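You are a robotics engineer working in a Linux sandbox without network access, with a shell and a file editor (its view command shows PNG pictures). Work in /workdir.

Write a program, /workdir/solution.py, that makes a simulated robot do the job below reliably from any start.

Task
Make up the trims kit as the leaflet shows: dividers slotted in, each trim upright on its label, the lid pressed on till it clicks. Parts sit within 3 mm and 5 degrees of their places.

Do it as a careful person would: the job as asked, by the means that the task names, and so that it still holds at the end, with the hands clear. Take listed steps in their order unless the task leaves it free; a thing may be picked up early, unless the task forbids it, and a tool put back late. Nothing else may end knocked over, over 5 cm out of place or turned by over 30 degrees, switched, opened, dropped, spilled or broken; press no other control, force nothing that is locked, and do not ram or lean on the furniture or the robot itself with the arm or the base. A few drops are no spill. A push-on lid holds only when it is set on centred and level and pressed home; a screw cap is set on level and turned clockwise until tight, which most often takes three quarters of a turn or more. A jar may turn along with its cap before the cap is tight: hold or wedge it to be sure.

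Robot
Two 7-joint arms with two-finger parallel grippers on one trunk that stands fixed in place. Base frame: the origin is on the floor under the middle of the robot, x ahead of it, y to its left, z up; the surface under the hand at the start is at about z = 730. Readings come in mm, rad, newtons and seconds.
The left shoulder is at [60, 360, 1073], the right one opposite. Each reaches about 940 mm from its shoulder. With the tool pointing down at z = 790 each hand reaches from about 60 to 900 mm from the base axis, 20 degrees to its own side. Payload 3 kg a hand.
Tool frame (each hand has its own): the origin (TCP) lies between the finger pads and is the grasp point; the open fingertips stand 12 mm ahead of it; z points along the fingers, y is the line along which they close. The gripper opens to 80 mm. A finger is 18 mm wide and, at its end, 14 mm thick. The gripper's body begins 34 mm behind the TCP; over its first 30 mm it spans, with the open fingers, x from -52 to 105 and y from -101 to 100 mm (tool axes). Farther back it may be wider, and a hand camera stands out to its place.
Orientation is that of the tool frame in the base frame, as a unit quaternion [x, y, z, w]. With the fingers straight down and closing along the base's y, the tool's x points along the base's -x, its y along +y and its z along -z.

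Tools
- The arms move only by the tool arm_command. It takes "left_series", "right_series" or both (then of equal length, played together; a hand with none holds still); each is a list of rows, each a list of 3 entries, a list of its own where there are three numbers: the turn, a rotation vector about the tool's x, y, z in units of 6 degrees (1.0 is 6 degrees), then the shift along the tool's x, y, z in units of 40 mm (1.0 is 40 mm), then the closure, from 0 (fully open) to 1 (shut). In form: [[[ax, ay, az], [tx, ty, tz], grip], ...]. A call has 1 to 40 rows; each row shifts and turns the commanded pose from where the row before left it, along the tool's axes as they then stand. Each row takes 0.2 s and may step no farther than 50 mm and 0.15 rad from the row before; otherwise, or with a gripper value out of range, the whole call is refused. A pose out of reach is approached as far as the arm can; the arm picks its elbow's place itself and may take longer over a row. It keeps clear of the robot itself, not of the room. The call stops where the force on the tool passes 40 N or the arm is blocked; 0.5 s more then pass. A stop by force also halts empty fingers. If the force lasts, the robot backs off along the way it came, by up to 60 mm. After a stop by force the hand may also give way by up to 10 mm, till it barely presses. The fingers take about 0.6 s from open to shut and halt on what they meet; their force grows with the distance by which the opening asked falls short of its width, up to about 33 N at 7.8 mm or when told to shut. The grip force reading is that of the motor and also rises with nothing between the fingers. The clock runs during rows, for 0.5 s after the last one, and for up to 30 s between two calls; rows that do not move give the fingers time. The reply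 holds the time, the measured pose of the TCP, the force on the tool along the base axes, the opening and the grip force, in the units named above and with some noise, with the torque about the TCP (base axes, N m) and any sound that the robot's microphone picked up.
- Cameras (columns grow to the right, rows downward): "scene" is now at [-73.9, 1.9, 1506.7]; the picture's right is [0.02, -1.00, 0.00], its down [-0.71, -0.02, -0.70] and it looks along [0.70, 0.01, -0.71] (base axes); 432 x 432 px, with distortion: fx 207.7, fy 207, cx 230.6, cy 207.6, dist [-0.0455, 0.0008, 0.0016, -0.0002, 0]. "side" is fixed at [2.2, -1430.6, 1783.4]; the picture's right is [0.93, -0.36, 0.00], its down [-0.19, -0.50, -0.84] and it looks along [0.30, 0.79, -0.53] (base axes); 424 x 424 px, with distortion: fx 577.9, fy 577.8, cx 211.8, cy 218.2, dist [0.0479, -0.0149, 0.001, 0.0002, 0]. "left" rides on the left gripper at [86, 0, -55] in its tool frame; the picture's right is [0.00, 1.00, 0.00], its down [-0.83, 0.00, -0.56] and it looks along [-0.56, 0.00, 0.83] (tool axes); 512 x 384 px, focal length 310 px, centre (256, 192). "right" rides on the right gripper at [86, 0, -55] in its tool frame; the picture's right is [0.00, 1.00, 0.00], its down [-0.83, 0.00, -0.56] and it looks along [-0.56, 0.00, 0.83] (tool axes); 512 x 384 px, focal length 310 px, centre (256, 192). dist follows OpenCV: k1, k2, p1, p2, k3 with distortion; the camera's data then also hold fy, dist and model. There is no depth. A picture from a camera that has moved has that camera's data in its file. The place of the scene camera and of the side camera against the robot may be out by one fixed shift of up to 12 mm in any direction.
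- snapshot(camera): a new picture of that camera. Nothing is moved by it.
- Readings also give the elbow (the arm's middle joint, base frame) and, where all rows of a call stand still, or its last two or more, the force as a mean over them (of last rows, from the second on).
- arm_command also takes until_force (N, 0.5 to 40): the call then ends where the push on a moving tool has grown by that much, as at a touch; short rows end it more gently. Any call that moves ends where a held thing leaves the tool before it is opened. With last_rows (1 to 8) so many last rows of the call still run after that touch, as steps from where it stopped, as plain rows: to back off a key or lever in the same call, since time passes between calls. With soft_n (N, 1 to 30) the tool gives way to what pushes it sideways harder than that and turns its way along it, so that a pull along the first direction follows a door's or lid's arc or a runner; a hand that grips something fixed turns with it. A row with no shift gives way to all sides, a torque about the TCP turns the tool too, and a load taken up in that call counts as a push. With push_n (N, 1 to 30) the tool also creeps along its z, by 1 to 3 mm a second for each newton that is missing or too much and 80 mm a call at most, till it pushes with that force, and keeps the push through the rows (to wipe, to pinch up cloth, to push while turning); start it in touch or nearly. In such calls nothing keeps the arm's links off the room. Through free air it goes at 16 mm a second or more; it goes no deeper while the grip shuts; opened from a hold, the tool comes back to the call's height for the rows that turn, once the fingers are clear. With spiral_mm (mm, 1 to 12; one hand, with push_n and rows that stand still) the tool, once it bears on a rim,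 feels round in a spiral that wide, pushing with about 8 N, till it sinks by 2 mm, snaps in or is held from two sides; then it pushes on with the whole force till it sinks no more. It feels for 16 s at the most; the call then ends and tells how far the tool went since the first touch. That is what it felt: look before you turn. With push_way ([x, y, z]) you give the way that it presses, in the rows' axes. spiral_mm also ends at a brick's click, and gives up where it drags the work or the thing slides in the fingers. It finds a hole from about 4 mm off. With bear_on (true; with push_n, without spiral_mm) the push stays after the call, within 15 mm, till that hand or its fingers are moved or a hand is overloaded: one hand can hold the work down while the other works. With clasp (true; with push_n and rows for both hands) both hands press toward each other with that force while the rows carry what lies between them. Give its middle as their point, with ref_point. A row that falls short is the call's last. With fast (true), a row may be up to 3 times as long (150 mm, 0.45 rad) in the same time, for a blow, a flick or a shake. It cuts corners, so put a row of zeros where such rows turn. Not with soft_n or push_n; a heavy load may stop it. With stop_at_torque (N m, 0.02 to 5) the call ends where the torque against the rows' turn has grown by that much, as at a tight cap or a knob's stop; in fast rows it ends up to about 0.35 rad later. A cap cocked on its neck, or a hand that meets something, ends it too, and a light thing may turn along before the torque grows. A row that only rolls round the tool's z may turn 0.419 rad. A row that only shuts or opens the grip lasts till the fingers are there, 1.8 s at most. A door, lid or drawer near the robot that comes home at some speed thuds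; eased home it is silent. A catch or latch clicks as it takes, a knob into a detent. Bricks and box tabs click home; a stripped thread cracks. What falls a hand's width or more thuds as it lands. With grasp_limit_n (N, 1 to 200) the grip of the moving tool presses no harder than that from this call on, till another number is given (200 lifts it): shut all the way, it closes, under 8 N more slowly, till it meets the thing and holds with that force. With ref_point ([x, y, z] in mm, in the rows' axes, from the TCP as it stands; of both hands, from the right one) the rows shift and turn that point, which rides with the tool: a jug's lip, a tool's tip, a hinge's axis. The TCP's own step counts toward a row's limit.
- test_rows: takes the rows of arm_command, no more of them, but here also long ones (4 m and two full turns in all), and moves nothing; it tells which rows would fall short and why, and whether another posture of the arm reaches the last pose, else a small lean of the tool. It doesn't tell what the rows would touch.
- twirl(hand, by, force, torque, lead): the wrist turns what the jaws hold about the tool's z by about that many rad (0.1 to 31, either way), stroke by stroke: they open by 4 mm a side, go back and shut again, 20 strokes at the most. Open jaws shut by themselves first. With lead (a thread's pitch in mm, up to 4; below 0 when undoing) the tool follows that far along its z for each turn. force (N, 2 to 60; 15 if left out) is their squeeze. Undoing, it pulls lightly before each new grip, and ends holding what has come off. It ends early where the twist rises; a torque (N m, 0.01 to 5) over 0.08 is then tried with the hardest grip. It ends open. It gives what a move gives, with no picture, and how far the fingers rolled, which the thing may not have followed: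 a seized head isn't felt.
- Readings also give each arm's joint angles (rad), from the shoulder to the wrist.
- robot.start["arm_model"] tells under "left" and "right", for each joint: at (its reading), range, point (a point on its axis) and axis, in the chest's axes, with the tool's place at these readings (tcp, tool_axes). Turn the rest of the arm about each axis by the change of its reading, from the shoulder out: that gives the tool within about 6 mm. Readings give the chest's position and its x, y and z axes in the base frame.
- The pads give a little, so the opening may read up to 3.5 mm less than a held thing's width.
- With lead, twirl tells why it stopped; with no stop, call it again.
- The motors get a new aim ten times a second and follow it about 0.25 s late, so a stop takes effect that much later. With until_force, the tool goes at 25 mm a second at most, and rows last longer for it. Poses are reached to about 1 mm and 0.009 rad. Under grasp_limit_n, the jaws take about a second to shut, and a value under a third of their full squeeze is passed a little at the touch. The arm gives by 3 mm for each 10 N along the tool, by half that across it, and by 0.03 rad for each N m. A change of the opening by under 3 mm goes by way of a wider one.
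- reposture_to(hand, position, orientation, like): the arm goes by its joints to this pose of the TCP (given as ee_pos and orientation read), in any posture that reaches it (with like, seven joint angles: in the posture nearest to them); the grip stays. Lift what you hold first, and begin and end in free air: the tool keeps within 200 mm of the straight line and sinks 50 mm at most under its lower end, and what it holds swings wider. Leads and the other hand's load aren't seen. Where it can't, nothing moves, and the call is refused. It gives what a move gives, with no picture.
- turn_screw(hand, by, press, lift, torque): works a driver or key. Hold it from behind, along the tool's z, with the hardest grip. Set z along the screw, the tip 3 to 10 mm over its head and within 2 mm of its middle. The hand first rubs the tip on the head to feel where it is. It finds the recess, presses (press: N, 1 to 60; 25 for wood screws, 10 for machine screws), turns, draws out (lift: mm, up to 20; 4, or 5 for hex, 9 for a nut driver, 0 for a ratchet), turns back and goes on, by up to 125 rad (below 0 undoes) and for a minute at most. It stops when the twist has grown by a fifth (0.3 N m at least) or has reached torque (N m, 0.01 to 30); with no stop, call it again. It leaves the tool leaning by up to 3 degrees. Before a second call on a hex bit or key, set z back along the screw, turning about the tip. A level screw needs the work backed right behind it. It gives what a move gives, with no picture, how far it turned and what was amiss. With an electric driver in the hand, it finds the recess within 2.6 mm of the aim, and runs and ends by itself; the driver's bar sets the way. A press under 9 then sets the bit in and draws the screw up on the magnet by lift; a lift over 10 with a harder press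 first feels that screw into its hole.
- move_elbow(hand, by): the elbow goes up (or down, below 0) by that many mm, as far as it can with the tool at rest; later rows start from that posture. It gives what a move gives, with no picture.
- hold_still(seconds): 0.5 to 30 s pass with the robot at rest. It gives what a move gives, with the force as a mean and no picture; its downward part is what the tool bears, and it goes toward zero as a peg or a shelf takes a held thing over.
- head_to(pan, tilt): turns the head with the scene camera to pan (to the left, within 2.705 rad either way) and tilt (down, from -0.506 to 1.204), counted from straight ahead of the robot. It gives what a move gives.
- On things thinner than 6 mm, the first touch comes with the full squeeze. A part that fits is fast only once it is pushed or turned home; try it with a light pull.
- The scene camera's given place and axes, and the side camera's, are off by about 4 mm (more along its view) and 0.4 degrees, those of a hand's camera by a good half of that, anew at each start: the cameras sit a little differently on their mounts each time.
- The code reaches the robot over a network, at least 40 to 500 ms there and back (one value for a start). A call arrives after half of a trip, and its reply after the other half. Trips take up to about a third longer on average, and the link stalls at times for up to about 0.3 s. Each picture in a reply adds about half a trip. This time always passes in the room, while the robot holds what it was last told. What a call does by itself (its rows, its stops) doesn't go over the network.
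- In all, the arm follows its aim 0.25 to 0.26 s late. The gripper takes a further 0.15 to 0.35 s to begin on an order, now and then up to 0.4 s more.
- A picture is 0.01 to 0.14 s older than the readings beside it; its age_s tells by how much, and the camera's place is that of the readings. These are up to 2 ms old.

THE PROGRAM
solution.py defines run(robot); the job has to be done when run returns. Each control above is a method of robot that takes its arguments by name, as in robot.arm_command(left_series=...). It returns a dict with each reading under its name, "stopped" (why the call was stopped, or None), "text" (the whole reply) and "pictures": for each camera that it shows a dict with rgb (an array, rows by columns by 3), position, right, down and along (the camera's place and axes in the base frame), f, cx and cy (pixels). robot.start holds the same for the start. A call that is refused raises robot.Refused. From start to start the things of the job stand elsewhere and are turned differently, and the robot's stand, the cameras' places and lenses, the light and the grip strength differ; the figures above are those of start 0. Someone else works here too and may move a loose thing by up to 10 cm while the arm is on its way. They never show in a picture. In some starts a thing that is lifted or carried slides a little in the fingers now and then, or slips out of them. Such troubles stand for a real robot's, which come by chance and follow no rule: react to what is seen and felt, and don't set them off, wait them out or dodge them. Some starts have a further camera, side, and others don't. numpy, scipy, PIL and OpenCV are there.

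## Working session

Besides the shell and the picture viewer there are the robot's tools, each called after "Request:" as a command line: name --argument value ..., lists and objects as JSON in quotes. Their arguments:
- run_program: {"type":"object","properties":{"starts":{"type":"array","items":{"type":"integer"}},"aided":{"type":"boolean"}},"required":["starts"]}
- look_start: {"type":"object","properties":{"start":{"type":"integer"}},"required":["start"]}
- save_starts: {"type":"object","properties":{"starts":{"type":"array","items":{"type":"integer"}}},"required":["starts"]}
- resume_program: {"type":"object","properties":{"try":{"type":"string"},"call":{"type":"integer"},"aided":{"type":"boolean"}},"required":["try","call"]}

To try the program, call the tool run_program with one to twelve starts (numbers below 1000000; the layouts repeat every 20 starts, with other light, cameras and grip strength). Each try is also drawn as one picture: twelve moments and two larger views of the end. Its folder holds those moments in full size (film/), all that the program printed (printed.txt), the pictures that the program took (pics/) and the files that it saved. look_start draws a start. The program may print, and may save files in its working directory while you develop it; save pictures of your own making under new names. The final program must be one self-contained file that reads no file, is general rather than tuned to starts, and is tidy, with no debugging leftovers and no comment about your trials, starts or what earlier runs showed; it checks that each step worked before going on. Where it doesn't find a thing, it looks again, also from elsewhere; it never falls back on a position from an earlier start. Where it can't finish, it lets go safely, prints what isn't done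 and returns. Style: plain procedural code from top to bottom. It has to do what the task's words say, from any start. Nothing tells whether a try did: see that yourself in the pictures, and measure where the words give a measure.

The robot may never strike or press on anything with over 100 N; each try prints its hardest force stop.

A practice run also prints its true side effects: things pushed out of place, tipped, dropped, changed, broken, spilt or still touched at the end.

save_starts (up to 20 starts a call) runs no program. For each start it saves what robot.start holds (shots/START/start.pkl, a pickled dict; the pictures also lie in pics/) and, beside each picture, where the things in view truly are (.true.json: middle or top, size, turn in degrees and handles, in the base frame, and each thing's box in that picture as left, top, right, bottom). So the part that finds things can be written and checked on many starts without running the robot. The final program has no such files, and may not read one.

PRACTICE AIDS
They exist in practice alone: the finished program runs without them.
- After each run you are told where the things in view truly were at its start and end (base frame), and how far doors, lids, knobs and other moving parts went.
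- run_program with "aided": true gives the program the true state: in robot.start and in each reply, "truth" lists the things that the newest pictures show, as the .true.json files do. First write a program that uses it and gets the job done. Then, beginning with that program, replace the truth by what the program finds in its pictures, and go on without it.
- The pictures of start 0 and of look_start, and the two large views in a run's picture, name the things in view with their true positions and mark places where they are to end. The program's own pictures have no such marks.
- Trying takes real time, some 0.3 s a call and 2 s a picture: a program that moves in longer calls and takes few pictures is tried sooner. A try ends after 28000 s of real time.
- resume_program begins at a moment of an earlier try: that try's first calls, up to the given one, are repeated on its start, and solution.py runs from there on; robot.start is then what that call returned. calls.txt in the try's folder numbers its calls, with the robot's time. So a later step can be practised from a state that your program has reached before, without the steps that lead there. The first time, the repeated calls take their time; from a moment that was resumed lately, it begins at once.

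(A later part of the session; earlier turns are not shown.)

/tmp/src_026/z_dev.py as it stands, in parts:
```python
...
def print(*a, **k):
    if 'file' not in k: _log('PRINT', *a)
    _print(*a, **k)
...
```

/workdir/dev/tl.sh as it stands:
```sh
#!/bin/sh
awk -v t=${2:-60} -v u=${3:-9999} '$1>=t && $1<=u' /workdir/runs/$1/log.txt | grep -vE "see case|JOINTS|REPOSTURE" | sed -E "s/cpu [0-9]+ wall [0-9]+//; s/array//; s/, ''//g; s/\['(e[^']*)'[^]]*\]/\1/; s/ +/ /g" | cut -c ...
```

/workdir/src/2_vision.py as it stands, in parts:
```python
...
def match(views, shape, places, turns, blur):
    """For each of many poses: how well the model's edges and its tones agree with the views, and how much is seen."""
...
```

Request:
run_program --starts '[141,171,175,170,172,174,176,177,148,151]' --aided true

```text
start 141: the program ran to its end; ended at 616 s after 354 calls; force stops 0; side effects: none; picture: runs/047_start141/film.png
truly, at the start (base frame, mm): trims case middle [678.0, -40.0, 756.0], turned -90.0 degrees; long divider middle [608.0, -355.0, 758.0], turned -90.0 degrees; short divider middle [641.0, -295.0, 758.0], turned -90.0 degrees; short divider middle [671.0, -415.0, 758.0], turned -90.0 degrees; short divider middle [701.0, -295.0, 758.0], turned -90.0 degrees; small white spool middle [477.0, -11.0, 749.0], turned 143.0 degrees; small red spool middle [900.0, 219.0, 744.0], turned 96.0 degrees; small blue spool middle [455.0, 289.0, 749.0], turned -62.0 degrees; needle tube middle [813.0, -42.0, 749.0], turned 152.0 degrees; elastic roll middle [729.0, 438.0, 745.0], turned -57.0 degrees; size label roll middle [793.0, 96.0, 745.0], turned 112.0 degrees; orange button pot middle [690.0, 196.0, 756.0], turned 93.0 degrees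; press stud tin middle [549.0, -106.0, 744.0], turned 76.0 degrees; trims case lid middle [801.0, -355.0, 752.0], turned -90.0 degrees; small pink spool middle [609.0, 284.0, 757.0], turned -87.0 degrees; trims kit parts board middle [733.0, -355.0, 740.0], turned -90.0 degrees
truly, at the end (base frame, mm): trims case middle [666.0, -47.0, 756.0], turned -92.0 degrees; long divider middle [667.0, -47.0, 756.0], turned -92.0 degrees; short divider middle [668.0, 14.0, 756.0], turned -2.0 degrees; short divider middle [667.0, -46.0, 756.0], turned -2.0 degrees; short divider middle [665.0, -107.0, 756.0], turned -2.0 degrees; small white spool middle [477.0, -11.0, 749.0], turned 143.0 degrees; small red spool middle [900.0, 219.0, 744.0], turned 96.0 degrees; small blue spool middle [455.0, 289.0, 749.0], turned -62.0 degrees; needle tube middle [813.0, -42.0, 749.0], turned 152.0 degrees; elastic roll middle [729.0, 438.0, 745.0], turned -57.0 degrees; size label roll middle [793.0, 96.0, 745.0], turned 112.0 degrees; orange button pot middle [690.0, 196.0, 756.0], turned 93.0 degrees; press stud tin middle [549.0, -106.0, 744.0], turned 76.0 degrees; trims case lid middle [666.0, -47.0, 789.0], turned -92.0 degrees; small pink spool middle [609.0, 284.0, 757.0], turned -87.0 degrees; purple button pot middle [681.0, 355.0, 756.0], turned -87.0 degrees

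start 171: the program ran to its end; ended at 754 s after 417 calls; force stops 0; side effects: none; picture: runs/047_start171/film.png
truly, at the start (base frame, mm): trims case middle [489.0, -190.0, 756.0], turned -22.0 degrees; long divider middle [558.0, -505.0, 758.0], turned -90.0 degrees; short divider middle [591.0, -445.0, 758.0], turned -90.0 degrees; short divider middle [621.0, -565.0, 758.0], turned -90.0 degrees; short divider middle [651.0, -445.0, 758.0], turned -90.0 degrees; small white spool middle [518.0, 306.0, 749.0], turned 8.0 degrees; small red spool middle [620.0, 303.0, 749.0], turned -118.0 degrees; small blue spool middle [470.0, 40.0, 749.0], turned 118.0 degrees; needle tube middle [612.0, 99.0, 757.0], turned 32.0 degrees; elastic roll middle [814.0, 180.0, 753.0], turned -78.0 degrees; size label roll middle [463.0, -37.0, 745.0], turned 102.0 degrees; orange button pot middle [779.0, -155.0, 748.0], turned -12.0 degrees; press stud tin middle [780.0, 49.0, 752.0], turned -85.0 degrees; trims case lid middle [751.0, -505.0, 752.0], turned -90.0 degrees; small pink spool middle [578.0, 159.0, 757.0], turned -90.0 degrees; purple button pot middle [653.0, 227.0, 756.0], turned -90.0 degrees
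truly, at the end (base frame, mm): trims case middle [490.0, -181.0, 756.0], turned -20.0 degrees; long divider middle [489.0, -181.0, 756.0], turned 160.0 degrees; short divider middle [432.0, -160.0, 756.0], turned 71.0 degrees; short divider middle [490.0, -182.0, 756.0], turned 70.0 degrees; short divider middle [547.0, -202.0, 756.0], turned 70.0 degrees; small white spool middle [518.0, 306.0, 749.0], turned 8.0 degrees; small red spool middle [620.0, 303.0, 749.0], turned -118.0 degrees; small blue spool middle [470.0, 40.0, 749.0], turned 118.0 degrees; needle tube middle [612.0, 99.0, 757.0], turned 32.0 degrees; elastic roll middle [814.0, 180.0, 753.0], turned -78.0 degrees; size label roll middle [463.0, -37.0, 745.0], turned 102.0 degrees; orange button pot middle [779.0, -155.0, 748.0], turned -12.0 degrees; press stud tin middle [780.0, 49.0, 752.0], turned -85.0 degrees; trims case lid middle [490.0, -181.0, 789.0], turned -20.0 degrees; trims kit parts board middle [683.0, -505.0, 740.0], turned -90.0 degrees; purple button pot middle [653.0, 227.0, 756.0], turned -90.0 degrees

start 175: the program ran to its end; ended at 873 s after 460 calls; force stops 1, the hardest at 40 N; side effects: none; picture: runs/047_start175/film.png
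truly, at the start (base frame, mm): trims case middle [458.0, -80.0, 756.0], turned 22.0 degrees; long divider middle [558.0, -355.0, 758.0], turned -90.0 degrees; short divider middle [591.0, -295.0, 758.0], turned -90.0 degrees; short divider middle [621.0, -415.0, 758.0], turned -90.0 degrees; short divider middle [651.0, -295.0, 758.0], turned -90.0 degrees; small white spool middle [471.0, 232.0, 749.0], turned 25.0 degrees; small red spool middle [565.0, 223.0, 757.0], turned 145.0 degrees; small blue spool middle [795.0, -19.0, 749.0], turned 134.0 degrees; needle tube middle [666.0, -122.0, 749.0], turned 95.0 degrees; elastic roll middle [519.0, 152.0, 745.0], turned 97.0 degrees; size label roll middle [785.0, 75.0, 745.0], turned -62.0 degrees; orange button pot middle [773.0, -81.0, 748.0], turned -18.0 degrees; press stud tin middle [726.0, -173.0, 744.0], turned -2.0 degrees; trims case lid middle [775.0, -413.0, 752.0], turned 100.0 degrees; small pink spool middle [578.0, 309.0, 757.0], turned -90.0 degrees; trims kit parts board middle [683.0, 275.0, 734.0], turned -90.0 degrees
truly, at the end (base frame, mm): trims case middle [419.0, -23.0, 756.0], turned 20.0 degrees; long divider middle [419.0, -23.0, 756.0], turned 20.0 degrees; short divider middle [362.0, -43.0, 756.0], turned 110.0 degrees; short divider middle [419.0, -23.0, 756.0], turned 110.0 degrees; short divider middle [398.0, 178.0, 750.0], turned 103.0 degrees; small white spool middle [471.0, 232.0, 749.0], turned 25.0 degrees; small red spool middle [565.0, 223.0, 757.0], turned 145.0 degrees; small blue spool middle [795.0, -19.0, 749.0], turned 134.0 degrees; needle tube middle [666.0, -122.0, 749.0], turned 95.0 degrees; elastic roll middle [519.0, 152.0, 745.0], turned 97.0 degrees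; size label roll middle [785.0, 75.0, 745.0], turned -62.0 degrees; orange button pot middle [773.0, -81.0, 748.0], turned -18.0 degrees; press stud tin middle [726.0, -173.0, 744.0], turned -2.0 degrees; trims case lid middle [776.0, -414.0, 752.0], turned 100.0 degrees; small pink spool middle [578.0, 309.0, 757.0], turned -90.0 degrees; purple button pot middle [653.0, 377.0, 756.0], turned -90.0 degrees

start 170: the program ran to its end; ended at 614 s after 336 calls; force stops 0; side effects: none; picture: runs/047_start170/film.png
truly, at the start (base frame, mm): trims case middle [531.0, 1.0, 756.0], turned -19.0 degrees; long divider middle [558.0, -305.0, 758.0], turned -90.0 degrees; short divider middle [591.0, -245.0, 758.0], turned -90.0 degrees; short divider middle [621.0, -365.0, 758.0], turned -90.0 degrees; short divider middle [651.0, -245.0, 758.0], turned -90.0 degrees; small white spool middle [580.0, 512.0, 749.0], turned -173.0 degrees; small red spool middle [779.0, 395.0, 757.0], turned -101.0 degrees; small blue spool middle [785.0, 327.0, 757.0], turned -16.0 degrees; needle tube middle [471.0, 402.0, 749.0], turned 39.0 degrees; elastic roll middle [749.0, 267.0, 753.0], turned 113.0 degrees; size label roll middle [715.0, -87.0, 745.0], turned 164.0 degrees; orange button pot middle [417.0, 235.0, 748.0], turned 89.0 degrees; press stud tin middle [592.0, 239.0, 752.0], turned -122.0 degrees; trims case lid middle [794.0, -429.0, 749.0], turned -107.0 degrees; trims kit parts board middle [683.0, -305.0, 740.0], turned -90.0 degrees; small pink spool middle [578.0, 359.0, 757.0], turned -90.0 degrees
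truly, at the end (base frame, mm): trims case middle [528.0, 3.0, 756.0], turned -20.0 degrees; long divider middle [528.0, 3.0, 756.0], turned -20.0 degrees; short divider middle [470.0, 23.0, 756.0], turned 70.0 degrees; short divider middle [528.0, 3.0, 756.0], turned 70.0 degrees; short divider middle [586.0, -18.0, 756.0], turned 70.0 degrees; small white spool middle [580.0, 512.0, 749.0], turned -173.0 degrees; small red spool middle [779.0, 395.0, 757.0], turned -101.0 degrees; small blue spool middle [785.0, 327.0, 757.0], turned -16.0 degrees; needle tube middle [471.0, 402.0, 749.0], turned 39.0 degrees; elastic roll middle [749.0, 267.0, 753.0], turned 113.0 degrees; size label roll middle [715.0, -87.0, 745.0], turned 164.0 degrees; orange button pot middle [417.0, 235.0, 748.0], turned 89.0 degrees; press stud tin middle [592.0, 239.0, 752.0], turned -122.0 degrees; trims case lid middle [528.0, 3.0, 789.0], turned -20.0 degrees; small pink spool middle [578.0, 359.0, 757.0], turned -90.0 degrees; purple button pot middle [653.0, 427.0, 756.0], turned -90.0 degrees

start 172: the program crashed; ended at 176 s after 97 calls; force stops 0; side effects: trims short0 is still touched; picture: runs/047_start172/film.png
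truly, at the start (base frame, mm): trims case middle [714.0, -157.0, 756.0], turned 79.0 degrees; long divider middle [608.0, -455.0, 758.0], turned -90.0 degrees; short divider middle [641.0, -395.0, 758.0], turned -90.0 degrees; short divider middle [671.0, -515.0, 758.0], turned -90.0 degrees; short divider middle [701.0, -395.0, 758.0], turned -90.0 degrees; small white spool middle [468.0, 194.0, 749.0], turned 76.0 degrees; small red spool middle [519.0, 82.0, 749.0], turned -18.0 degrees; small blue spool middle [705.0, 122.0, 757.0], turned -46.0 degrees; needle tube middle [594.0, -45.0, 749.0], turned -177.0 degrees; elastic roll middle [840.0, -4.0, 745.0], turned -83.0 degrees; size label roll middle [459.0, 53.0, 745.0], turned -141.0 degrees; orange button pot middle [570.0, 356.0, 748.0], turned 4.0 degrees; press stud tin middle [863.0, 208.0, 752.0], turned 128.0 degrees; trims case lid middle [801.0, -455.0, 752.0], turned -90.0 degrees; small pink spool middle [628.0, 209.0, 757.0], turned -90.0 degrees; purple button pot middle [703.0, 277.0, 756.0], turned -90.0 degrees
truly, at the end (base frame, mm): trims case middle [714.0, -160.0, 756.0], turned 80.0 degrees; long divider middle [713.0, -161.0, 756.0], turned -100.0 degrees; short divider middle [711.0, -245.0, 793.0], turned -37.0 degrees; short divider middle [671.0, -515.0, 758.0], turned -90.0 degrees; short divider middle [701.0, -395.0, 758.0], turned -90.0 degrees; small white spool middle [468.0, 194.0, 749.0], turned 76.0 degrees; small red spool middle [519.0, 82.0, 749.0], turned -18.0 degrees; small blue spool middle [705.0, 122.0, 757.0], turned -46.0 degrees; needle tube middle [594.0, -45.0, 749.0], turned -177.0 degrees; elastic roll middle [840.0, -4.0, 745.0], turned -83.0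 degrees; size label roll middle [459.0, 53.0, 745.0], turned -141.0 degrees; orange button pot middle [570.0, 356.0, 748.0], turned 4.0 degrees; press stud tin middle [863.0, 208.0, 752.0], turned 128.0 degrees; trims case lid middle [801.0, -455.0, 752.0], turned -90.0 degrees; trims kit parts board middle [733.0, -455.0, 740.0], turned -90.0 degrees; trims kit leaflet middle [983.0, -140.0, 863.0], turned -90.0 degrees
Traceback (most recent call last):
  File "solution.py", line 2045, in run
    if see_through(job, slot_divider, job.dividers[:1]) and see_through(job, slot_divider, job.dividers[1:]):
                                                            ~~~~~~~~~~~^^^^^^^^^^^^^^^^^^^^^^^^^^^^^^^^^^^^^
  File "solution.py", line 1852, in see_through
    left_over = [thing for thing in things if not persist(job, step, thing)]
                                                  ~~~~~~~^^^^^^^^^^^^^^^^^^
  File "solution.py", line 1838, in persist
    if step(job, thing):
       ~~~~^^^^^^^^^^^^
  File "solution.py", line 1902, in w
    try: r = fn(*a, **k)
             ~~^^^^^^^^^
  File "solution.py", line 1578, in slot_divider
    p, R = hover_over_case(job, lambda: poses_to_set(job, x, 0, CASE_FLOOR + 20, yaw))
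           ~~~~~~~~~~~~~~~^^^^^^^^^^^^^^^^^^^^^^^^^^^^^^^^^^^^^^^^^^^^^^^^^^^^^^^^^^^^
  File "solution.py", line 1283, in hover_over_case
    travel(job, load.hand, np.r_[p[:2], RIM + 12 - lowest], R)
    ~~~~~~^^^^^^^^^^^^^^^^^^^^^^^^^^^^^^^^^^^^^^^^^^^^^^^^^^^^
  File "solution.py", line 1902, in w
    try: r = fn(*a, **k)
             ~~^^^^^^^^^
  File "solution.py", line 830, in travel
    play(job, {hand: up + across + down})
    ~~~~^^^^^^^^^^^^^^^^^^^^^^^^^^^^^^^^^
  File "solution.py", line 2031, in play
    raise RuntimeError('emulated slip failed')
RuntimeError: emulated slip failed

start 174: the program ran to its end; ended at 883 s after 455 calls; force stops 1, the hardest at 40 N; side effects: none; picture: runs/047_start174/film.png
truly, at the start (base frame, mm): trims case middle [724.0, 82.0, 756.0], turned 37.0 degrees; long divider middle [612.0, -295.0, 758.0], turned -91.0 degrees; short divider middle [646.0, -235.0, 758.0], turned -91.0 degrees; short divider middle [675.0, -356.0, 758.0], turned -91.0 degrees; short divider middle [706.0, -236.0, 758.0], turned -91.0 degrees; small white spool middle [877.0, 304.0, 757.0], turned 137.0 degrees; small red spool middle [521.0, 204.0, 749.0], turned -125.0 degrees; small blue spool middle [807.0, 362.0, 757.0], turned -56.0 degrees; needle tube middle [590.0, 572.0, 749.0], turned -3.0 degrees; elastic roll middle [453.0, 258.0, 745.0], turned -11.0 degrees; size label roll middle [497.0, 33.0, 745.0], turned -41.0 degrees; orange button pot middle [398.0, 298.0, 748.0], turned 91.0 degrees; press stud tin middle [716.0, 312.0, 752.0], turned -14.0 degrees; trims case lid middle [805.0, -297.0, 752.0], turned -91.0 degrees; small pink spool middle [628.0, 409.0, 757.0], turned -90.0 degrees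; purple button pot middle [703.0, 477.0, 756.0], turned -90.0 degrees
truly, at the end (base frame, mm): trims case middle [460.0, -115.0, 756.0], turned 38.0 degrees; long divider middle [459.0, -115.0, 756.0], turned 38.0 degrees; short divider middle [411.0, -152.0, 756.0], turned -52.0 degrees; short divider middle [460.0, -115.0, 756.0], turned 128.0 degrees; short divider middle [508.0, -77.0, 756.0], turned -52.0 degrees; small white spool middle [877.0, 304.0, 757.0], turned 137.0 degrees; small red spool middle [521.0, 204.0, 749.0], turned -125.0 degrees; small blue spool middle [807.0, 362.0, 757.0], turned -56.0 degrees; needle tube middle [590.0, 572.0, 749.0], turned -3.0 degrees; elastic roll middle [453.0, 258.0, 745.0], turned -11.0 degrees; size label roll middle [497.0, 33.0, 745.0], turned -41.0 degrees; orange button pot middle [398.0, 298.0, 748.0], turned 91.0 degrees; press stud tin middle [716.0, 312.0, 752.0], turned -14.0 degrees; trims case lid middle [460.0, -115.0, 789.0], turned -142.0 degrees; small pink spool middle [628.0, 409.0, 757.0], turned -90.0 degrees; blue jersey middle [491.0, -740.0, 752.0]

start 176: the program ran to its end; ended at 698 s after 374 calls; force stops 0; side effects: none; picture: runs/047_start176/film.png
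truly, at the start (base frame, mm): trims case middle [486.0, -7.0, 756.0], turned 160.0 degrees; long divider middle [558.0, -305.0, 758.0], turned -90.0 degrees; short divider middle [591.0, -245.0, 758.0], turned -90.0 degrees; short divider middle [621.0, -365.0, 758.0], turned -90.0 degrees; short divider middle [651.0, -245.0, 758.0], turned -90.0 degrees; small white spool middle [428.0, 496.0, 749.0], turned -86.0 degrees; small red spool middle [663.0, 236.0, 757.0], turned 111.0 degrees; small blue spool middle [466.0, 303.0, 749.0], turned -22.0 degrees; needle tube middle [804.0, 379.0, 757.0], turned -123.0 degrees; elastic roll middle [445.0, 203.0, 745.0], turned -68.0 degrees; size label roll middle [835.0, 274.0, 751.0], turned -107.0 degrees; orange button pot middle [724.0, 210.0, 756.0], turned 179.0 degrees; press stud tin middle [744.0, -65.0, 744.0], turned 58.0 degrees; trims case lid middle [751.0, -305.0, 752.0], turned -90.0 degrees; small pink spool middle [578.0, 359.0, 757.0], turned -90.0 degrees; trims kit parts board middle [683.0, 325.0, 734.0], turned -90.0 degrees
truly, at the end (base frame, mm): trims case middle [486.0, -15.0, 756.0], turned 159.0 degrees; long divider middle [487.0, -15.0, 756.0], turned -21.0 degrees; short divider middle [543.0, -37.0, 756.0], turned -111.0 degrees; short divider middle [486.0, -15.0, 756.0], turned 69.0 degrees; short divider middle [429.0, 7.0, 778.0], turned 69.0 degrees; small white spool middle [428.0, 496.0, 749.0], turned -86.0 degrees; small red spool middle [663.0, 236.0, 757.0], turned 111.0 degrees; small blue spool middle [466.0, 303.0, 749.0], turned -22.0 degrees; needle tube middle [804.0, 379.0, 757.0], turned -123.0 degrees; elastic roll middle [445.0, 203.0, 745.0], turned -68.0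 degrees; size label roll middle [835.0, 274.0, 751.0], turned -107.0 degrees; orange button pot middle [724.0, 210.0, 756.0], turned 179.0 degrees; press stud tin middle [744.0, -65.0, 744.0], turned 58.0 degrees; trims case lid middle [746.0, -301.0, 752.0], turned -91.0 degrees; small pink spool middle [578.0, 359.0, 757.0], turned -90.0 degrees; purple button pot middle [653.0, 427.0, 756.0], turned -90.0 degrees

start 177: the program ran to its end; ended at 1436 s after 698 calls; force stops 2, the hardest at 40 N; side effects: none; picture: runs/047_start177/film.png
truly, at the start (base frame, mm): trims case middle [636.0, -81.0, 756.0], turned -91.0 degrees; long divider middle [558.0, -405.0, 758.0], turned -90.0 degrees; short divider middle [591.0, -345.0, 758.0], turned -90.0 degrees; short divider middle [621.0, -465.0, 758.0], turned -90.0 degrees; short divider middle [651.0, -345.0, 758.0], turned -90.0 degrees; small white spool middle [501.0, 57.0, 749.0], turned -127.0 degrees; small red spool middle [464.0, 283.0, 749.0], turned -121.0 degrees; small blue spool middle [767.0, 314.0, 757.0], turned -157.0 degrees; needle tube middle [792.0, -10.0, 749.0], turned -26.0 degrees; elastic roll middle [477.0, 172.0, 745.0], turned -72.0 degrees; size label roll middle [431.0, 110.0, 745.0], turned -69.0 degrees; orange button pot middle [754.0, 116.0, 756.0], turned 112.0 degrees; press stud tin middle [793.0, 207.0, 752.0], turned 163.0 degrees; trims case lid middle [800.0, -472.0, 750.0], turned 79.0 degrees; small pink spool middle [570.0, 289.0, 757.0], turned -93.0 degrees; purple button pot middle [648.0, 353.0, 756.0], turned -93.0 degrees
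truly, at the end (base frame, mm): trims case middle [633.0, -85.0, 756.0], turned -91.0 degrees; long divider middle [633.0, -85.0, 756.0], turned -91.0 degrees; short divider middle [593.0, -107.0, 737.0], turned -91.0 degrees; short divider middle [633.0, -85.0, 758.0], turned 179.0 degrees; short divider middle [632.0, -146.0, 758.0], turned -1.0 degrees; small white spool middle [501.0, 57.0, 749.0], turned -127.0 degrees; small red spool middle [464.0, 283.0, 749.0], turned -121.0 degrees; small blue spool middle [767.0, 314.0, 757.0], turned -157.0 degrees; needle tube middle [792.0, -10.0, 749.0], turned -26.0 degrees; elastic roll middle [477.0, 172.0, 745.0], turned -72.0 degrees; size label roll middle [431.0, 110.0, 745.0], turned -69.0 degrees; orange button pot middle [754.0, 116.0, 756.0], turned 112.0 degrees; press stud tin middle [793.0, 207.0, 752.0], turned 163.0 degrees; trims case lid middle [800.0, -472.0, 750.0], turned 79.0 degrees; small pink spool middle [570.0, 289.0, 757.0], turned -93.0 degrees; purple button pot middle [648.0, 353.0, 756.0], turned -93.0 degrees

start 148: the program crashed; ended at 105 s after 53 calls; force stops 0; side effects: trims long is still touched; picture: runs/047_start148/film.png
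truly, at the start (base frame, mm): trims case middle [638.0, -134.0, 756.0], turned -94.0 degrees; long divider middle [558.0, -455.0, 758.0], turned -90.0 degrees; short divider middle [591.0, -395.0, 758.0], turned -90.0 degrees; short divider middle [621.0, -515.0, 758.0], turned -90.0 degrees; short divider middle [651.0, -395.0, 758.0], turned -90.0 degrees; small white spool middle [450.0, -36.0, 749.0], turned -66.0 degrees; small red spool middle [548.0, 128.0, 757.0], turned 157.0 degrees; small blue spool middle [749.0, 116.0, 757.0], turned -76.0 degrees; needle tube middle [737.0, 355.0, 749.0], turned -150.0 degrees; elastic roll middle [428.0, 327.0, 745.0], turned 52.0 degrees; size label roll middle [785.0, -196.0, 745.0], turned -34.0 degrees; orange button pot middle [771.0, 178.0, 756.0], turned 65.0 degrees; press stud tin middle [479.0, -127.0, 744.0], turned -55.0 degrees; trims case lid middle [751.0, -455.0, 752.0], turned -90.0 degrees; small pink spool middle [562.0, 206.0, 757.0], turned -90.0 degrees; purple button pot middle [637.0, 273.0, 756.0], turned -90.0 degrees
truly, at the end (base frame, mm): trims case middle [638.0, -134.0, 756.0], turned -94.0 degrees; long divider middle [609.0, -288.0, 794.0], turned -93.0 degrees; short divider middle [591.0, -395.0, 758.0], turned -90.0 degrees; short divider middle [621.0, -515.0, 758.0], turned -90.0 degrees; short divider middle [651.0, -395.0, 758.0], turned -90.0 degrees; small white spool middle [450.0, -36.0, 749.0], turned -66.0 degrees; small red spool middle [548.0, 128.0, 757.0], turned 157.0 degrees; small blue spool middle [749.0, 116.0, 757.0], turned -76.0 degrees; needle tube middle [737.0, 355.0, 749.0], turned -150.0 degrees; elastic roll middle [428.0, 327.0, 745.0], turned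 52.0 degrees; size label roll middle [785.0, -196.0, 745.0], turned -34.0 degrees; orange button pot middle [771.0, 178.0, 756.0], turned 65.0 degrees; press stud tin middle [479.0, -127.0, 744.0], turned -55.0 degrees; trims case lid middle [751.0, -455.0, 752.0], turned -90.0 degrees; trims kit parts board middle [683.0, -455.0, 740.0], turned -90.0 degrees; trims kit leaflet middle [933.0, -140.0, 863.0], turned -90.0 degrees
Traceback (most recent call last):
  File "solution.py", line 2045, in run
    if see_through(job, slot_divider, job.dividers[:1]) and see_through(job, slot_divider, job.dividers[1:]):
       ~~~~~~~~~~~^^^^^^^^^^^^^^^^^^^^^^^^^^^^^^^^^^^^^
  File "solution.py", line 1852, in see_through
    left_over = [thing for thing in things if not persist(job, step, thing)]
                                                  ~~~~~~~^^^^^^^^^^^^^^^^^^
  File "solution.py", line 1838, in persist
    if step(job, thing):
       ~~~~^^^^^^^^^^^^
  File "solution.py", line 1902, in w
    try: r = fn(*a, **k)
             ~~^^^^^^^^^
  File "solution.py", line 1578, in slot_divider
    p, R = hover_over_case(job, lambda: poses_to_set(job, x, 0, CASE_FLOOR + 20, yaw))
           ~~~~~~~~~~~~~~~^^^^^^^^^^^^^^^^^^^^^^^^^^^^^^^^^^^^^^^^^^^^^^^^^^^^^^^^^^^^
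  File "solution.py", line 1283, in hover_over_case
    travel(job, load.hand, np.r_[p[:2], RIM + 12 - lowest], R)
    ~~~~~~^^^^^^^^^^^^^^^^^^^^^^^^^^^^^^^^^^^^^^^^^^^^^^^^^^^^
  File "solution.py", line 1902, in w
    try: r = fn(*a, **k)
             ~~^^^^^^^^^
  File "solution.py", line 830, in travel
    play(job, {hand: up + across + down})
    ~~~~^^^^^^^^^^^^^^^^^^^^^^^^^^^^^^^^^
  File "solution.py", line 2031, in play
    raise RuntimeError('emulated slip failed')
RuntimeError: emulated slip failed

start 151: the program ran to its end; ended at 894 s after 385 calls; force stops 0; side effects: none; picture: runs/047_start151/film.png
truly, at the start (base frame, mm): trims case middle [489.0, -190.0, 756.0], turned -22.0 degrees; long divider middle [558.0, -505.0, 758.0], turned -90.0 degrees; short divider middle [591.0, -445.0, 758.0], turned -90.0 degrees; short divider middle [621.0, -565.0, 758.0], turned -90.0 degrees; short divider middle [651.0, -445.0, 758.0], turned -90.0 degrees; small white spool middle [517.0, 306.0, 749.0], turned 8.0 degrees; small red spool middle [620.0, 304.0, 749.0], turned -118.0 degrees; small blue spool middle [470.0, 40.0, 749.0], turned 118.0 degrees; needle tube middle [612.0, 99.0, 757.0], turned 32.0 degrees; elastic roll middle [814.0, 180.0, 753.0], turned -78.0 degrees; size label roll middle [463.0, -37.0, 745.0], turned 102.0 degrees; orange button pot middle [779.0, -155.0, 748.0], turned -12.0 degrees; press stud tin middle [780.0, 49.0, 752.0], turned -85.0 degrees; trims case lid middle [751.0, -505.0, 752.0], turned -90.0 degrees; small pink spool middle [578.0, 159.0, 757.0], turned -90.0 degrees; purple button pot middle [653.0, 227.0, 756.0], turned -90.0 degrees
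truly, at the end (base frame, mm): trims case middle [486.0, -190.0, 756.0], turned -22.0 degrees; long divider middle [486.0, -190.0, 756.0], turned 158.0 degrees; short divider middle [429.0, -167.0, 756.0], turned 68.0 degrees; short divider middle [486.0, -190.0, 756.0], turned 68.0 degrees; short divider middle [542.0, -213.0, 756.0], turned 68.0 degrees; small white spool middle [517.0, 306.0, 749.0], turned 8.0 degrees; small red spool middle [620.0, 304.0, 749.0], turned -118.0 degrees; small blue spool middle [470.0, 40.0, 749.0], turned 118.0 degrees; needle tube middle [612.0, 99.0, 757.0], turned 32.0 degrees; elastic roll middle [814.0, 180.0, 753.0], turned -78.0 degrees; size label roll middle [463.0, -37.0, 745.0], turned 102.0 degrees; orange button pot middle [779.0, -155.0, 748.0], turned -12.0 degrees; press stud tin middle [780.0, 49.0, 752.0], turned -85.0 degrees; trims case lid middle [486.0, -190.0, 789.0], turned -22.0 degrees; trims kit parts board middle [698.0, -505.0, 740.0], turned -89.0 degrees; purple button pot middle [653.0, 227.0, 756.0], turned -90.0 degrees
```

```bash
cd /workdir; f() { sh dev/tl.sh 047_start$1 $2 $3 | grep -E "PRINT|EMULATED|FAILED|dropped_in|DRAG|SLIDE|SET_DOWN|HAND_OVER|fingertips|held|PUT_BACK|FEEL|let go|force" | cut -c1-170 | uniq; }; echo 175; f 175 560 900; echo 176; f 176 480 700; echo 177; f 177 150 300; echo 174; grep -B4 -A3 "force" runs/047_start174/log.txt | sed -E 's/array//g; s/ +/ /g' | cut -c1-200 | head -30
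```

```text
175
 574 held short divider 2.5 [-12.5 0. 15.2] pitch -0.2
 580 EMULATED SLIP row 6 of 33 [ 613.4 -221.2 834.1]
 581 PRINT the short divider slipped out of the fingers; trying again
 597 dropped_in (([ 628.4, -246. , 758.5]), 'e0.74 t0.66 s1.98 tilt 0', 'ERR [-22.6 49. 0.5] tilt 0 yaw -90.0')
 614 held short divider 2.0 [-12.6 0. 15.3] pitch 0.1
 614 REPLY ['stopped in row 11 (right hand): the held thing left the tool; the commanded pose is now the measured one']
 618 PRINT the short divider slipped out of the fingers; trying again
 633 dropped_in (([ 587.4, -215.5, 744.7]), 'e1.13 t0.52 s2.13 tilt 81', 'ERR [ -3.6 79.5 -13.3] tilt 0 yaw -90.0')
 653 held short divider ENDWISE 39.1 [51.2 0. 6.6] pitch -131.3
 653 HAND_OVER short divider 
 673 let go [490.3 -5.1 905.9] gap 39.1 -> 60.0 [0.4, -0.1, -0.3]
 703 PRINT the short divider caught on the case; trying again
 712 PRINT the short divider caught on the case; trying again
 726 PRINT the short divider caught on the case; trying again
 739 PRINT the short divider caught on the case; trying again
 739 PUT_BACK 
 746 let go [401.3 150.7 765.2] gap 2.2 -> 32.0 [0.8, 1.2, -0.1]
 763 dropped_in (([395.1, 178.9, 750.2]), 'e0.86 t0.50 s1.81 tilt 0', 'ERR [-195.9 473.9 -7.8] tilt 0 yaw -90.0')
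 782 held short divider 2.3 [13.2 0. 14.8] pitch 0.3
 794 PRINT the short divider caught on the case; trying again
 808 PRINT the short divider caught on the case; trying again
 817 PRINT the short divider caught on the case; trying again
 830 PRINT the short divider caught on the case; trying again
 842 PRINT the short divider caught on the case; trying again
 856 PRINT the short divider caught on the case; trying again
 856 PUT_BACK 
 863 let go [400.4 165.7 765.9] gap 2.3 -> 17.0 [-0.3, 0.2, 0.7]
 867 FAILED
176
 493 let go [488.3 6.1 772.2] gap 2.6 -> 12.0 [-1.3, -0.8, 0.1]
 512 held short divider 2.5 [-13.9 0. 15.4] pitch 0.0
 517 EMULATED SLIP row 4 of 17 [ 567.9 -164.2 835.7]
 518 PRINT the short divider slipped out of the fingers; trying again
 531 dropped_in (([ 589.4, -163.4, 742.6]), 'e1.02 t0.77 s1.98 tilt 98', 'ERR [-28.6 66.6 -3.4] tilt 109 yaw -87.0')
 552 held short divider ENDWISE 38.9 [-51.7 0. 10.1] pitch -8.6
 552 HAND_OVER short divider 
 552 REPLY ['stopped in row 9 (right hand): the held thing left the tool; the commanded pose is now the measured one']
 555 PRINT the short divider slipped out of the fingers; trying again
 568 dropped_in (([ 583. , -170.4, 743.4]), 'e1.02 t0.77 s2.06 tilt 100', 'ERR [-35. 59.6 -2.6] tilt 109 yaw -87.0')
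 587 held short divider ENDWISE 41.2 [-52.1 0. 6.6] pitch 152.8
 587 HAND_OVER short divider 
 604 let go [487.4 -4.4 904.6] gap 40.7 -> 60.0 [-1.5, 2.4, -1.3]
 630 FEEL_FOR_SEAT 
 647 let go [423.2 -12.8 792.6] gap 2.5 -> 12.0 [2.8, 4.2, 6.3]
 661 fingertips [415. -27.9 776. ] 816.3
 667 fingertips [446.8 50.4 776. ] 785.6
 673 fingertips [414.5 -29.3 776. ] 816.5
 679 fingertips [445.8 49.2 776. ] 786.0
 686 fingertips [414.7 -29.6 776. ] 816.2
 693 fingertips [446.1 48.8 776. ] 785.1
 695 FAILED
177
 166 held short divider 2.2 [-13.1 -0. 15.6] pitch 0.2
 174 EMULATED SLIP row 12 of 18 [645.6 -36.6 833.8]
 175 PRINT the short divider slipped out of the fingers; trying again
 190 dropped_in (([ 596.5, -106.6, 738.1]), 'e0.70 t0.60 s2.06 tilt 93', 'ERR [-0.5 0.4 1.1] tilt 90 yaw -90.0')
 190 PRINT no hand can get at the short divider; trying again
 209 dropped_in (([ 595.5, -106.5, 738.5]), 'e0.64 t0.60 s2.06 tilt 87', 'ERR [-1.5 0.5 1.5] tilt 90 yaw -90.0')
 209 PRINT no hand can get at the short divider; trying again
 228 dropped_in (([ 595.9, -106.5, 738.2]), 'e0.64 t0.62 s2.06 tilt 89', 'ERR [-1.1 0.5 1.2] tilt 90 yaw -90.0')
 238 REPLY ['stopped in row 1 (right hand): the force on the tool passed its limit at 40 N (the readings are from after the stop); the commanded pose is now the measured 
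 240 PRINT stopped in row 1 (right hand): the force on the tool passed its limit at 40 N (the readings are from after the stop); the commanded pose is now the measured on
 253 dropped_in None
 276 dropped_in (([ 596.4, -106.6, 737.9]), 'e0.72 t0.55 s2.05 tilt 94', 'ERR [-0.6 0.4 0.9] tilt 90 yaw -90.0')
 276 PRINT no hand can get at the short divider; trying again
 294 dropped_in (([ 596.1, -106.5, 738.2]), 'e0.63 t0.62 s2.06 tilt 89', 'ERR [-0.9 0.5 1.2] tilt 90 yaw -90.0')
174
 629 SET_DOWN cpu 72 wall 642
 631 inhand 56 TRUE [0.5 0.1 1.5] tilt 90
 631 plan 108 ('right', ([ 408. , -372.7, 745.5]), 'lean 0 gap 60 cost -139', '', '', '')
 636 inhand 57 TRUE [ 1.1 -0.3 0.5] tilt 90
 638 REPLY ['stopped in row 9 (right hand): the force on the tool passed its limit at 40 N (the readings are from after the stop); the commanded pose is now the measured one']
 638 stop right [408.6, -371.8, 742.4] [0.1, 0.5, -0.3] gap 38.8
 641 let go [ 408.6 -371.8 742.4] gap 38.8 -> 60.0 [0.1, 0.5, -0.3]
 645 SLOT_DIVIDER short divider cpu 72 wall 658
```

```bash
cd /workdir; sh dev/tl.sh 047_start175 673 712 | cut -c1-170;  sh dev/tl.sh 047_start175 782 817 | cut -c1-170; echo; sh dev/tl.sh 047_start176 604 650 | cut -c1-250
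```

```text
 673 let go [490.3 -5.1 905.9] gap 39.1 -> 60.0 [0.4, -0.1, -0.3]
 691 inhand 54 TRUE [0. 0.3 0.4] tilt 1
 697 stop left [375.4, -72.8, 813.4] [-1.2, -1.2, 1.5] gap 2.2
 700 stop left [374.9, -73.8, 810.6] [0.3, -0.3, 0.9] gap 2.2
 703 PRINT the short divider caught on the case; trying again
 703 SLOT_DIVIDER short divider 
 704 inhand 56 TRUE [ 4.9 -0.1 -0.4] tilt 1
 706 stop left [372.8, -70.0, 824.3] [0.2, -0.1, 1.0] gap 2.2
 709 stop left [372.7, -69.9, 824.2] [0.6, -0.6, 0.5] gap 2.2
 712 PRINT the short divider caught on the case; trying again
 712 SLOT_DIVIDER short divider 
 782 held short divider 2.3 [13.2 0. 14.8] pitch 0.3
 787 inhand 65 TRUE [0.1 0.5 0.3] tilt 0
 788 stop left [365.5, -58.4, 822.9] [-0.7, 0.0, 1.0] gap 2.3
 791 stop left [366.6, -57.2, 823.2] [0.4, -0.7, 0.1] gap 2.3
 794 PRINT the short divider caught on the case; trying again
 794 SLOT_DIVIDER short divider 
 796 inhand 67 TRUE [-4.9 0.4 0.4] tilt 0
 797 stop left [370.0, -62.5, 823.4] [0.0, -0.3, 0.9] gap 2.3
 803 stop left [365.7, -57.1, 817.7] [0.1, 0.0, -0.6] gap 2.3
 804 stop left [367.4, -58.1, 813.2] [-0.8, 1.3, -0.9] gap 2.3
 808 PRINT the short divider caught on the case; trying again
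 808 SLOT_DIVIDER short divider 
 810 inhand 69 TRUE [-0.8 0.4 -0.2] tilt 0
 811 stop left [368.7, -59.4, 822.9] [0.2, 0.4, 0.5] gap 2.3
 814 stop left [368.0, -59.3, 822.6] [-1.1, -0.3, 1.4] gap 2.3
 817 PRINT the short divider caught on the case; trying again
 817 SLOT_DIVIDER short divider 

 604 let go [487.4 -4.4 904.6] gap 40.7 -> 60.0 [-1.5, 2.4, -1.3]
 620 inhand 53 TRUE [-3.7 -0.3 -9.3] tilt 10
 628 stop left [417.7, -10.4, 793.1] [0.2, 2.4, 3.3] gap 2.5
 630 FEEL_FOR_SEAT 
 630 REPLY ['the left tool went since the first touch: [5.4, -2.2, 0.3]']
 647 let go [423.2 -12.8 792.6] gap 2.5 -> 12.0 [2.8, 4.2, 6.3]
```

```bash
cd /workdir; grep -E "see case|SLIDE|let go" runs/047_start175/log.txt | sed -E 's/array//g; s/ +/ /g' | cut -c1-190 | head -50; cat > dev/flips.py <<'EOF'
import glob,re
for f in sorted(glob.glob('runs/0[2-9]*/log.txt')):
    ys=[]
    for l in open(f):
        m=re.match(r'\s*(\d+)\s+see case (\[.*?\]) True .*? yaw (-?[\d.]+) ',l)
        if m: ys.append((m.group(1),m.group(2),float(m.group(3))))
    fl=[(b[0],b[1]) for a,b in zip(ys,ys[1:]) if abs((a[2]-b[2]+180)%360-180)>90]
    if fl: print(f,fl)
EOF
python3 dev/flips.py
```

```text
 58 see case [1, 2] True [458.3 -79.6 756. ] tilt 0 yaw 22.0 ['e0.86 t0.61 s1.97'] ERR [0.3 0.4 0. ] tilt 0 yaw 22.0
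 124 see case [20, 21] True [458.3 -79.5 756. ] tilt 0 yaw 22.0 ['e0.78 t0.57 s1.91'] ERR [0.3 0.5 0. ] tilt 0 yaw 22.0
 124 SLIDE_CASE long divider cpu 48 wall 243
 144 see case [23] True [458.1 -79.5 756. ] tilt 0 yaw 22.0 ['e0.92 t0.63 s0.43'] ERR [0.1 0.5 0. ] tilt 0 yaw 22.0
 156 see case [24] True [444.8 -58.5 756. ] tilt 0 yaw 22.2 ['e0.86 t0.64 s0.43'] ERR [-0.2 -0.5 0. ] tilt 0 yaw 22.0
 170 see case [25, 26] True [444.8 -58.5 756. ] tilt 0 yaw 22.0 ['e0.74 t0.56 s1.77'] ERR [-0.2 -0.5 0. ] tilt 0 yaw 22.0
 215 see case [28, 29] True [444.7 -58.4 756. ] tilt 0 yaw 21.9 ['e0.72 t0.55 s1.97'] ERR [-0.3 -0.4 0. ] tilt 0 yaw 22.0
 215 SLIDE_CASE long divider cpu 78 wall 340
 234 see case [31] True [444.7 -58.4 756. ] tilt 0 yaw 22.0 ['e0.90 t0.62 s0.43'] ERR [-0.3 -0.4 0. ] tilt 0 yaw 22.0
 246 see case [32] True [425.6 -28. 756. ] tilt 0 yaw 22.3 ['e0.87 t0.65 s0.43'] ERR [-0.4 -0. 0. ] tilt 0 yaw 22.0
 261 see case [33, 34] True [425.4 -28.1 756. ] tilt 0 yaw 22.2 ['e0.70 t0.58 s1.43'] ERR [-19.6 29.9 0. ] tilt 0 yaw 22.0
 303 let go [595.6 -6.9 907.5] gap 38.7 -> 60.0 [0.9, 0.2, -1.0]
 319 see case [36] True [425.6 -28.1 756. ] tilt 0 yaw 22.2 ['e0.88 t0.55 s0.45'] ERR [-0.4 -0.1 0. ] tilt 0 yaw 22.0
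 330 let go [400.3 -39. 769.8] gap 2.4 -> 12.0 [-0.7, -0.1, 0.2]
 376 see case [38, 39] True [423.3 -28.8 756. ] tilt 0 yaw 22.3 ['e0.63 t0.39 s1.64'] ERR [-21.7 29.2 0. ] tilt 0 yaw 22.0
 417 let go [589.6 -7. 906.4] gap 38.8 -> 60.0 [-0.3, -0.3, 0.6]
 428 see case [41] True [423.3 -28.9 756. ] tilt 0 yaw 22.3 ['e0.73 t0.51 s0.49'] ERR [0.3 0.1 0. ] tilt 0 yaw 22.0
 439 let go [355. -24.7 770.2] gap 2.6 -> 12.0 [-1.1, -0.2, 0.3]
 487 see case [43, 44] True [421.2 -28.6 756. ] tilt 0 yaw 22.5 ['e0.49 t0.27 s0.52'] ERR [-23.8 29.4 0. ] tilt 0 yaw 22.0
 528 let go [592.9 -4.2 907.1] gap 38.8 -> 60.0 [-0.4, 1.1, 0.0]
 539 see case [46] True [422.4 -28.8 756. ] tilt 0 yaw 22.0 ['e0.74 t0.49 s0.63'] ERR [ 0.4 -0.8 0. ] tilt 0 yaw 22.0
 550 let go [411.5 0.4 771.2] gap 2.4 -> 12.0 [0.0, 0.3, 1.3]
 597 see case [48, 49] True [420.7 -26. 756. ] tilt 0 yaw -157.6 ['e0.48 t0.31 s0.43', 'e0.50 t0.28 s0.41'] ERR [-24.3 32. 0. ] tilt 0 yaw 22.0
 633 see case [51, 52] True [420.9 -25.3 756. ] tilt 0 yaw -157.9 ['e0.47 t0.29 s0.83'] ERR [-24.1 32.7 0. ] tilt 0 yaw 22.0
 673 let go [490.3 -5.1 905.9] gap 39.1 -> 60.0 [0.4, -0.1, -0.3]
 691 see case [54] True [421.4 -26.1 756. ] tilt 0 yaw -157.9 ['e0.72 t0.34 s0.37'] ERR [-0.6 -0.1 0. ] tilt 0 yaw 22.0
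 703 see case [55] True [421.7 -25.4 756. ] tilt 0 yaw -158.1 ['e0.67 t0.35 s0.39'] ERR [ 0.7 -0.4 0. ] tilt 0 yaw 22.0
 704 see case [56] True [421.1 -25.6 756. ] tilt 0 yaw -158.0 ['e0.75 t0.34 s0.39'] ERR [ 0.1 -0.6 0. ] tilt 0 yaw 22.0
 712 see case [57] True [421. -25.7 756. ] tilt 0 yaw -158.3 ['e0.71 t0.35 s0.42'] ERR [-0. -0.7 0. ] tilt 0 yaw 22.0
 714 see case [58] True [421.2 -25.7 756. ] tilt 0 yaw -158.1 ['e0.69 t0.36 s0.37'] ERR [ 0.2 -0.7 0. ] tilt 0 yaw 22.0
 726 see case [59] True [420.3 -23.9 756. ] tilt 0 yaw -159.0 ['e0.70 t0.36 s0.39'] ERR [0.3 0.1 0. ] tilt 0 yaw 21.0
 727 see case [60] True [419.6 -24.2 756. ] tilt 0 yaw -158.9 ['e0.67 t0.35 s0.37'] ERR [-0.4 -0.2 0. ] tilt 0 yaw 21.0
 739 see case [61] True [420.1 -23.6 756. ] tilt 0 yaw -159.0 ['e0.67 t0.35 s0.39'] ERR [0.1 0.4 0. ] tilt 0 yaw 21.0
 746 let go [401.3 150.7 765.2] gap 2.2 -> 32.0 [0.8, 1.2, -0.1]
 763 see case [62, 63] True [419.9 -23.8 756. ] tilt 0 yaw -159.0 ['e0.62 t0.30 s1.58'] ERR [-25.1 34.2 0. ] tilt 0 yaw 22.0
 787 see case [65] True [419.6 -24. 756. ] tilt 0 yaw -159.3 ['e0.72 t0.36 s0.50'] ERR [-0.4 -0. 0. ] tilt 0 yaw 21.0
 794 see case [66] True [420.1 -23.6 756. ] tilt 0 yaw -159.2 ['e0.70 t0.37 s0.44'] ERR [0.1 0.4 0. ] tilt 0 yaw 21.0
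 796 see case [67] True [419.7 -23.6 756. ] tilt 0 yaw -159.0 ['e0.71 t0.33 s0.41'] ERR [-0.3 0.4 0. ] tilt 0 yaw 21.0
 808 see case [68] True [419.4 -24.4 756. ] tilt 0 yaw -159.0 ['e0.65 t0.34 s0.45'] ERR [-0.6 -0.4 0. ] tilt 0 yaw 21.0
 810 see case [69] True [419.9 -24.1 756. ] tilt 0 yaw -159.0 ['e0.72 t0.33 s0.44'] ERR [-0.1 -0.1 0. ] tilt 0 yaw 21.0
 817 see case [70] True [419.8 -23.5 756. ] tilt 0 yaw -159.0 ['e0.73 t0.36 s0.44'] ERR [-0.2 0.5 0. ] tilt 0 yaw 21.0
 819 see case [71] True [419.8 -23.7 756. ] tilt 0 yaw -159.1 ['e0.70 t0.34 s0.40'] ERR [-0.2 0.3 0. ] tilt 0 yaw 21.0
 830 see case [72] True [419.6 -24. 756. ] tilt 0 yaw -159.0 ['e0.71 t0.33 s0.44'] ERR [-0.4 0. 0. ] tilt 0 yaw 21.0
 831 see case [73] True [420. -24.3 756. ] tilt 0 yaw -159.0 ['e0.67 t0.34 s0.42'] ERR [ 0. -0.3 0. ] tilt 0 yaw 21.0
 842 see case [74] True [419. -23.4 756. ] tilt 0 yaw -159.1 ['e0.72 t0.33 s0.45'] ERR [ 0. -0.4 0. ] tilt 0 yaw 21.0
 843 see case [75] True [419.4 -23.2 756. ] tilt 0 yaw -159.2 ['e0.70 t0.32 s0.40'] ERR [ 0.4 -0.2 0. ] tilt 0 yaw 21.0
 856 see case [76] True [418.6 -22.8 756. ] tilt 0 yaw -159.6 ['e0.71 t0.34 s0.48'] ERR [-0.4 0.2 0. ] tilt 0 yaw 20.0
 863 let go [400.4 165.7 765.9] gap 2.3 -> 17.0 [-0.3, 0.2, 0.7]
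runs/026_start42/log.txt [('993', '[96]'), ('1002', '[98]'), ('1292', '[162]'), ('1301', '[164]'), ('1329', '[170]'), ('1338', '[172]'), ('1400', '[186]'), ('1409', '[188]')]
runs/033_start0/log.txt [('447', '[60]'), ('450', '[61]'), ('503', '[78]'), ('512', '[80]')]
runs/046_start175/log.txt [('445', '[50]'), ('451', '[51]')]
runs/047_start175/log.txt [('597', '[48, 49]')]
```

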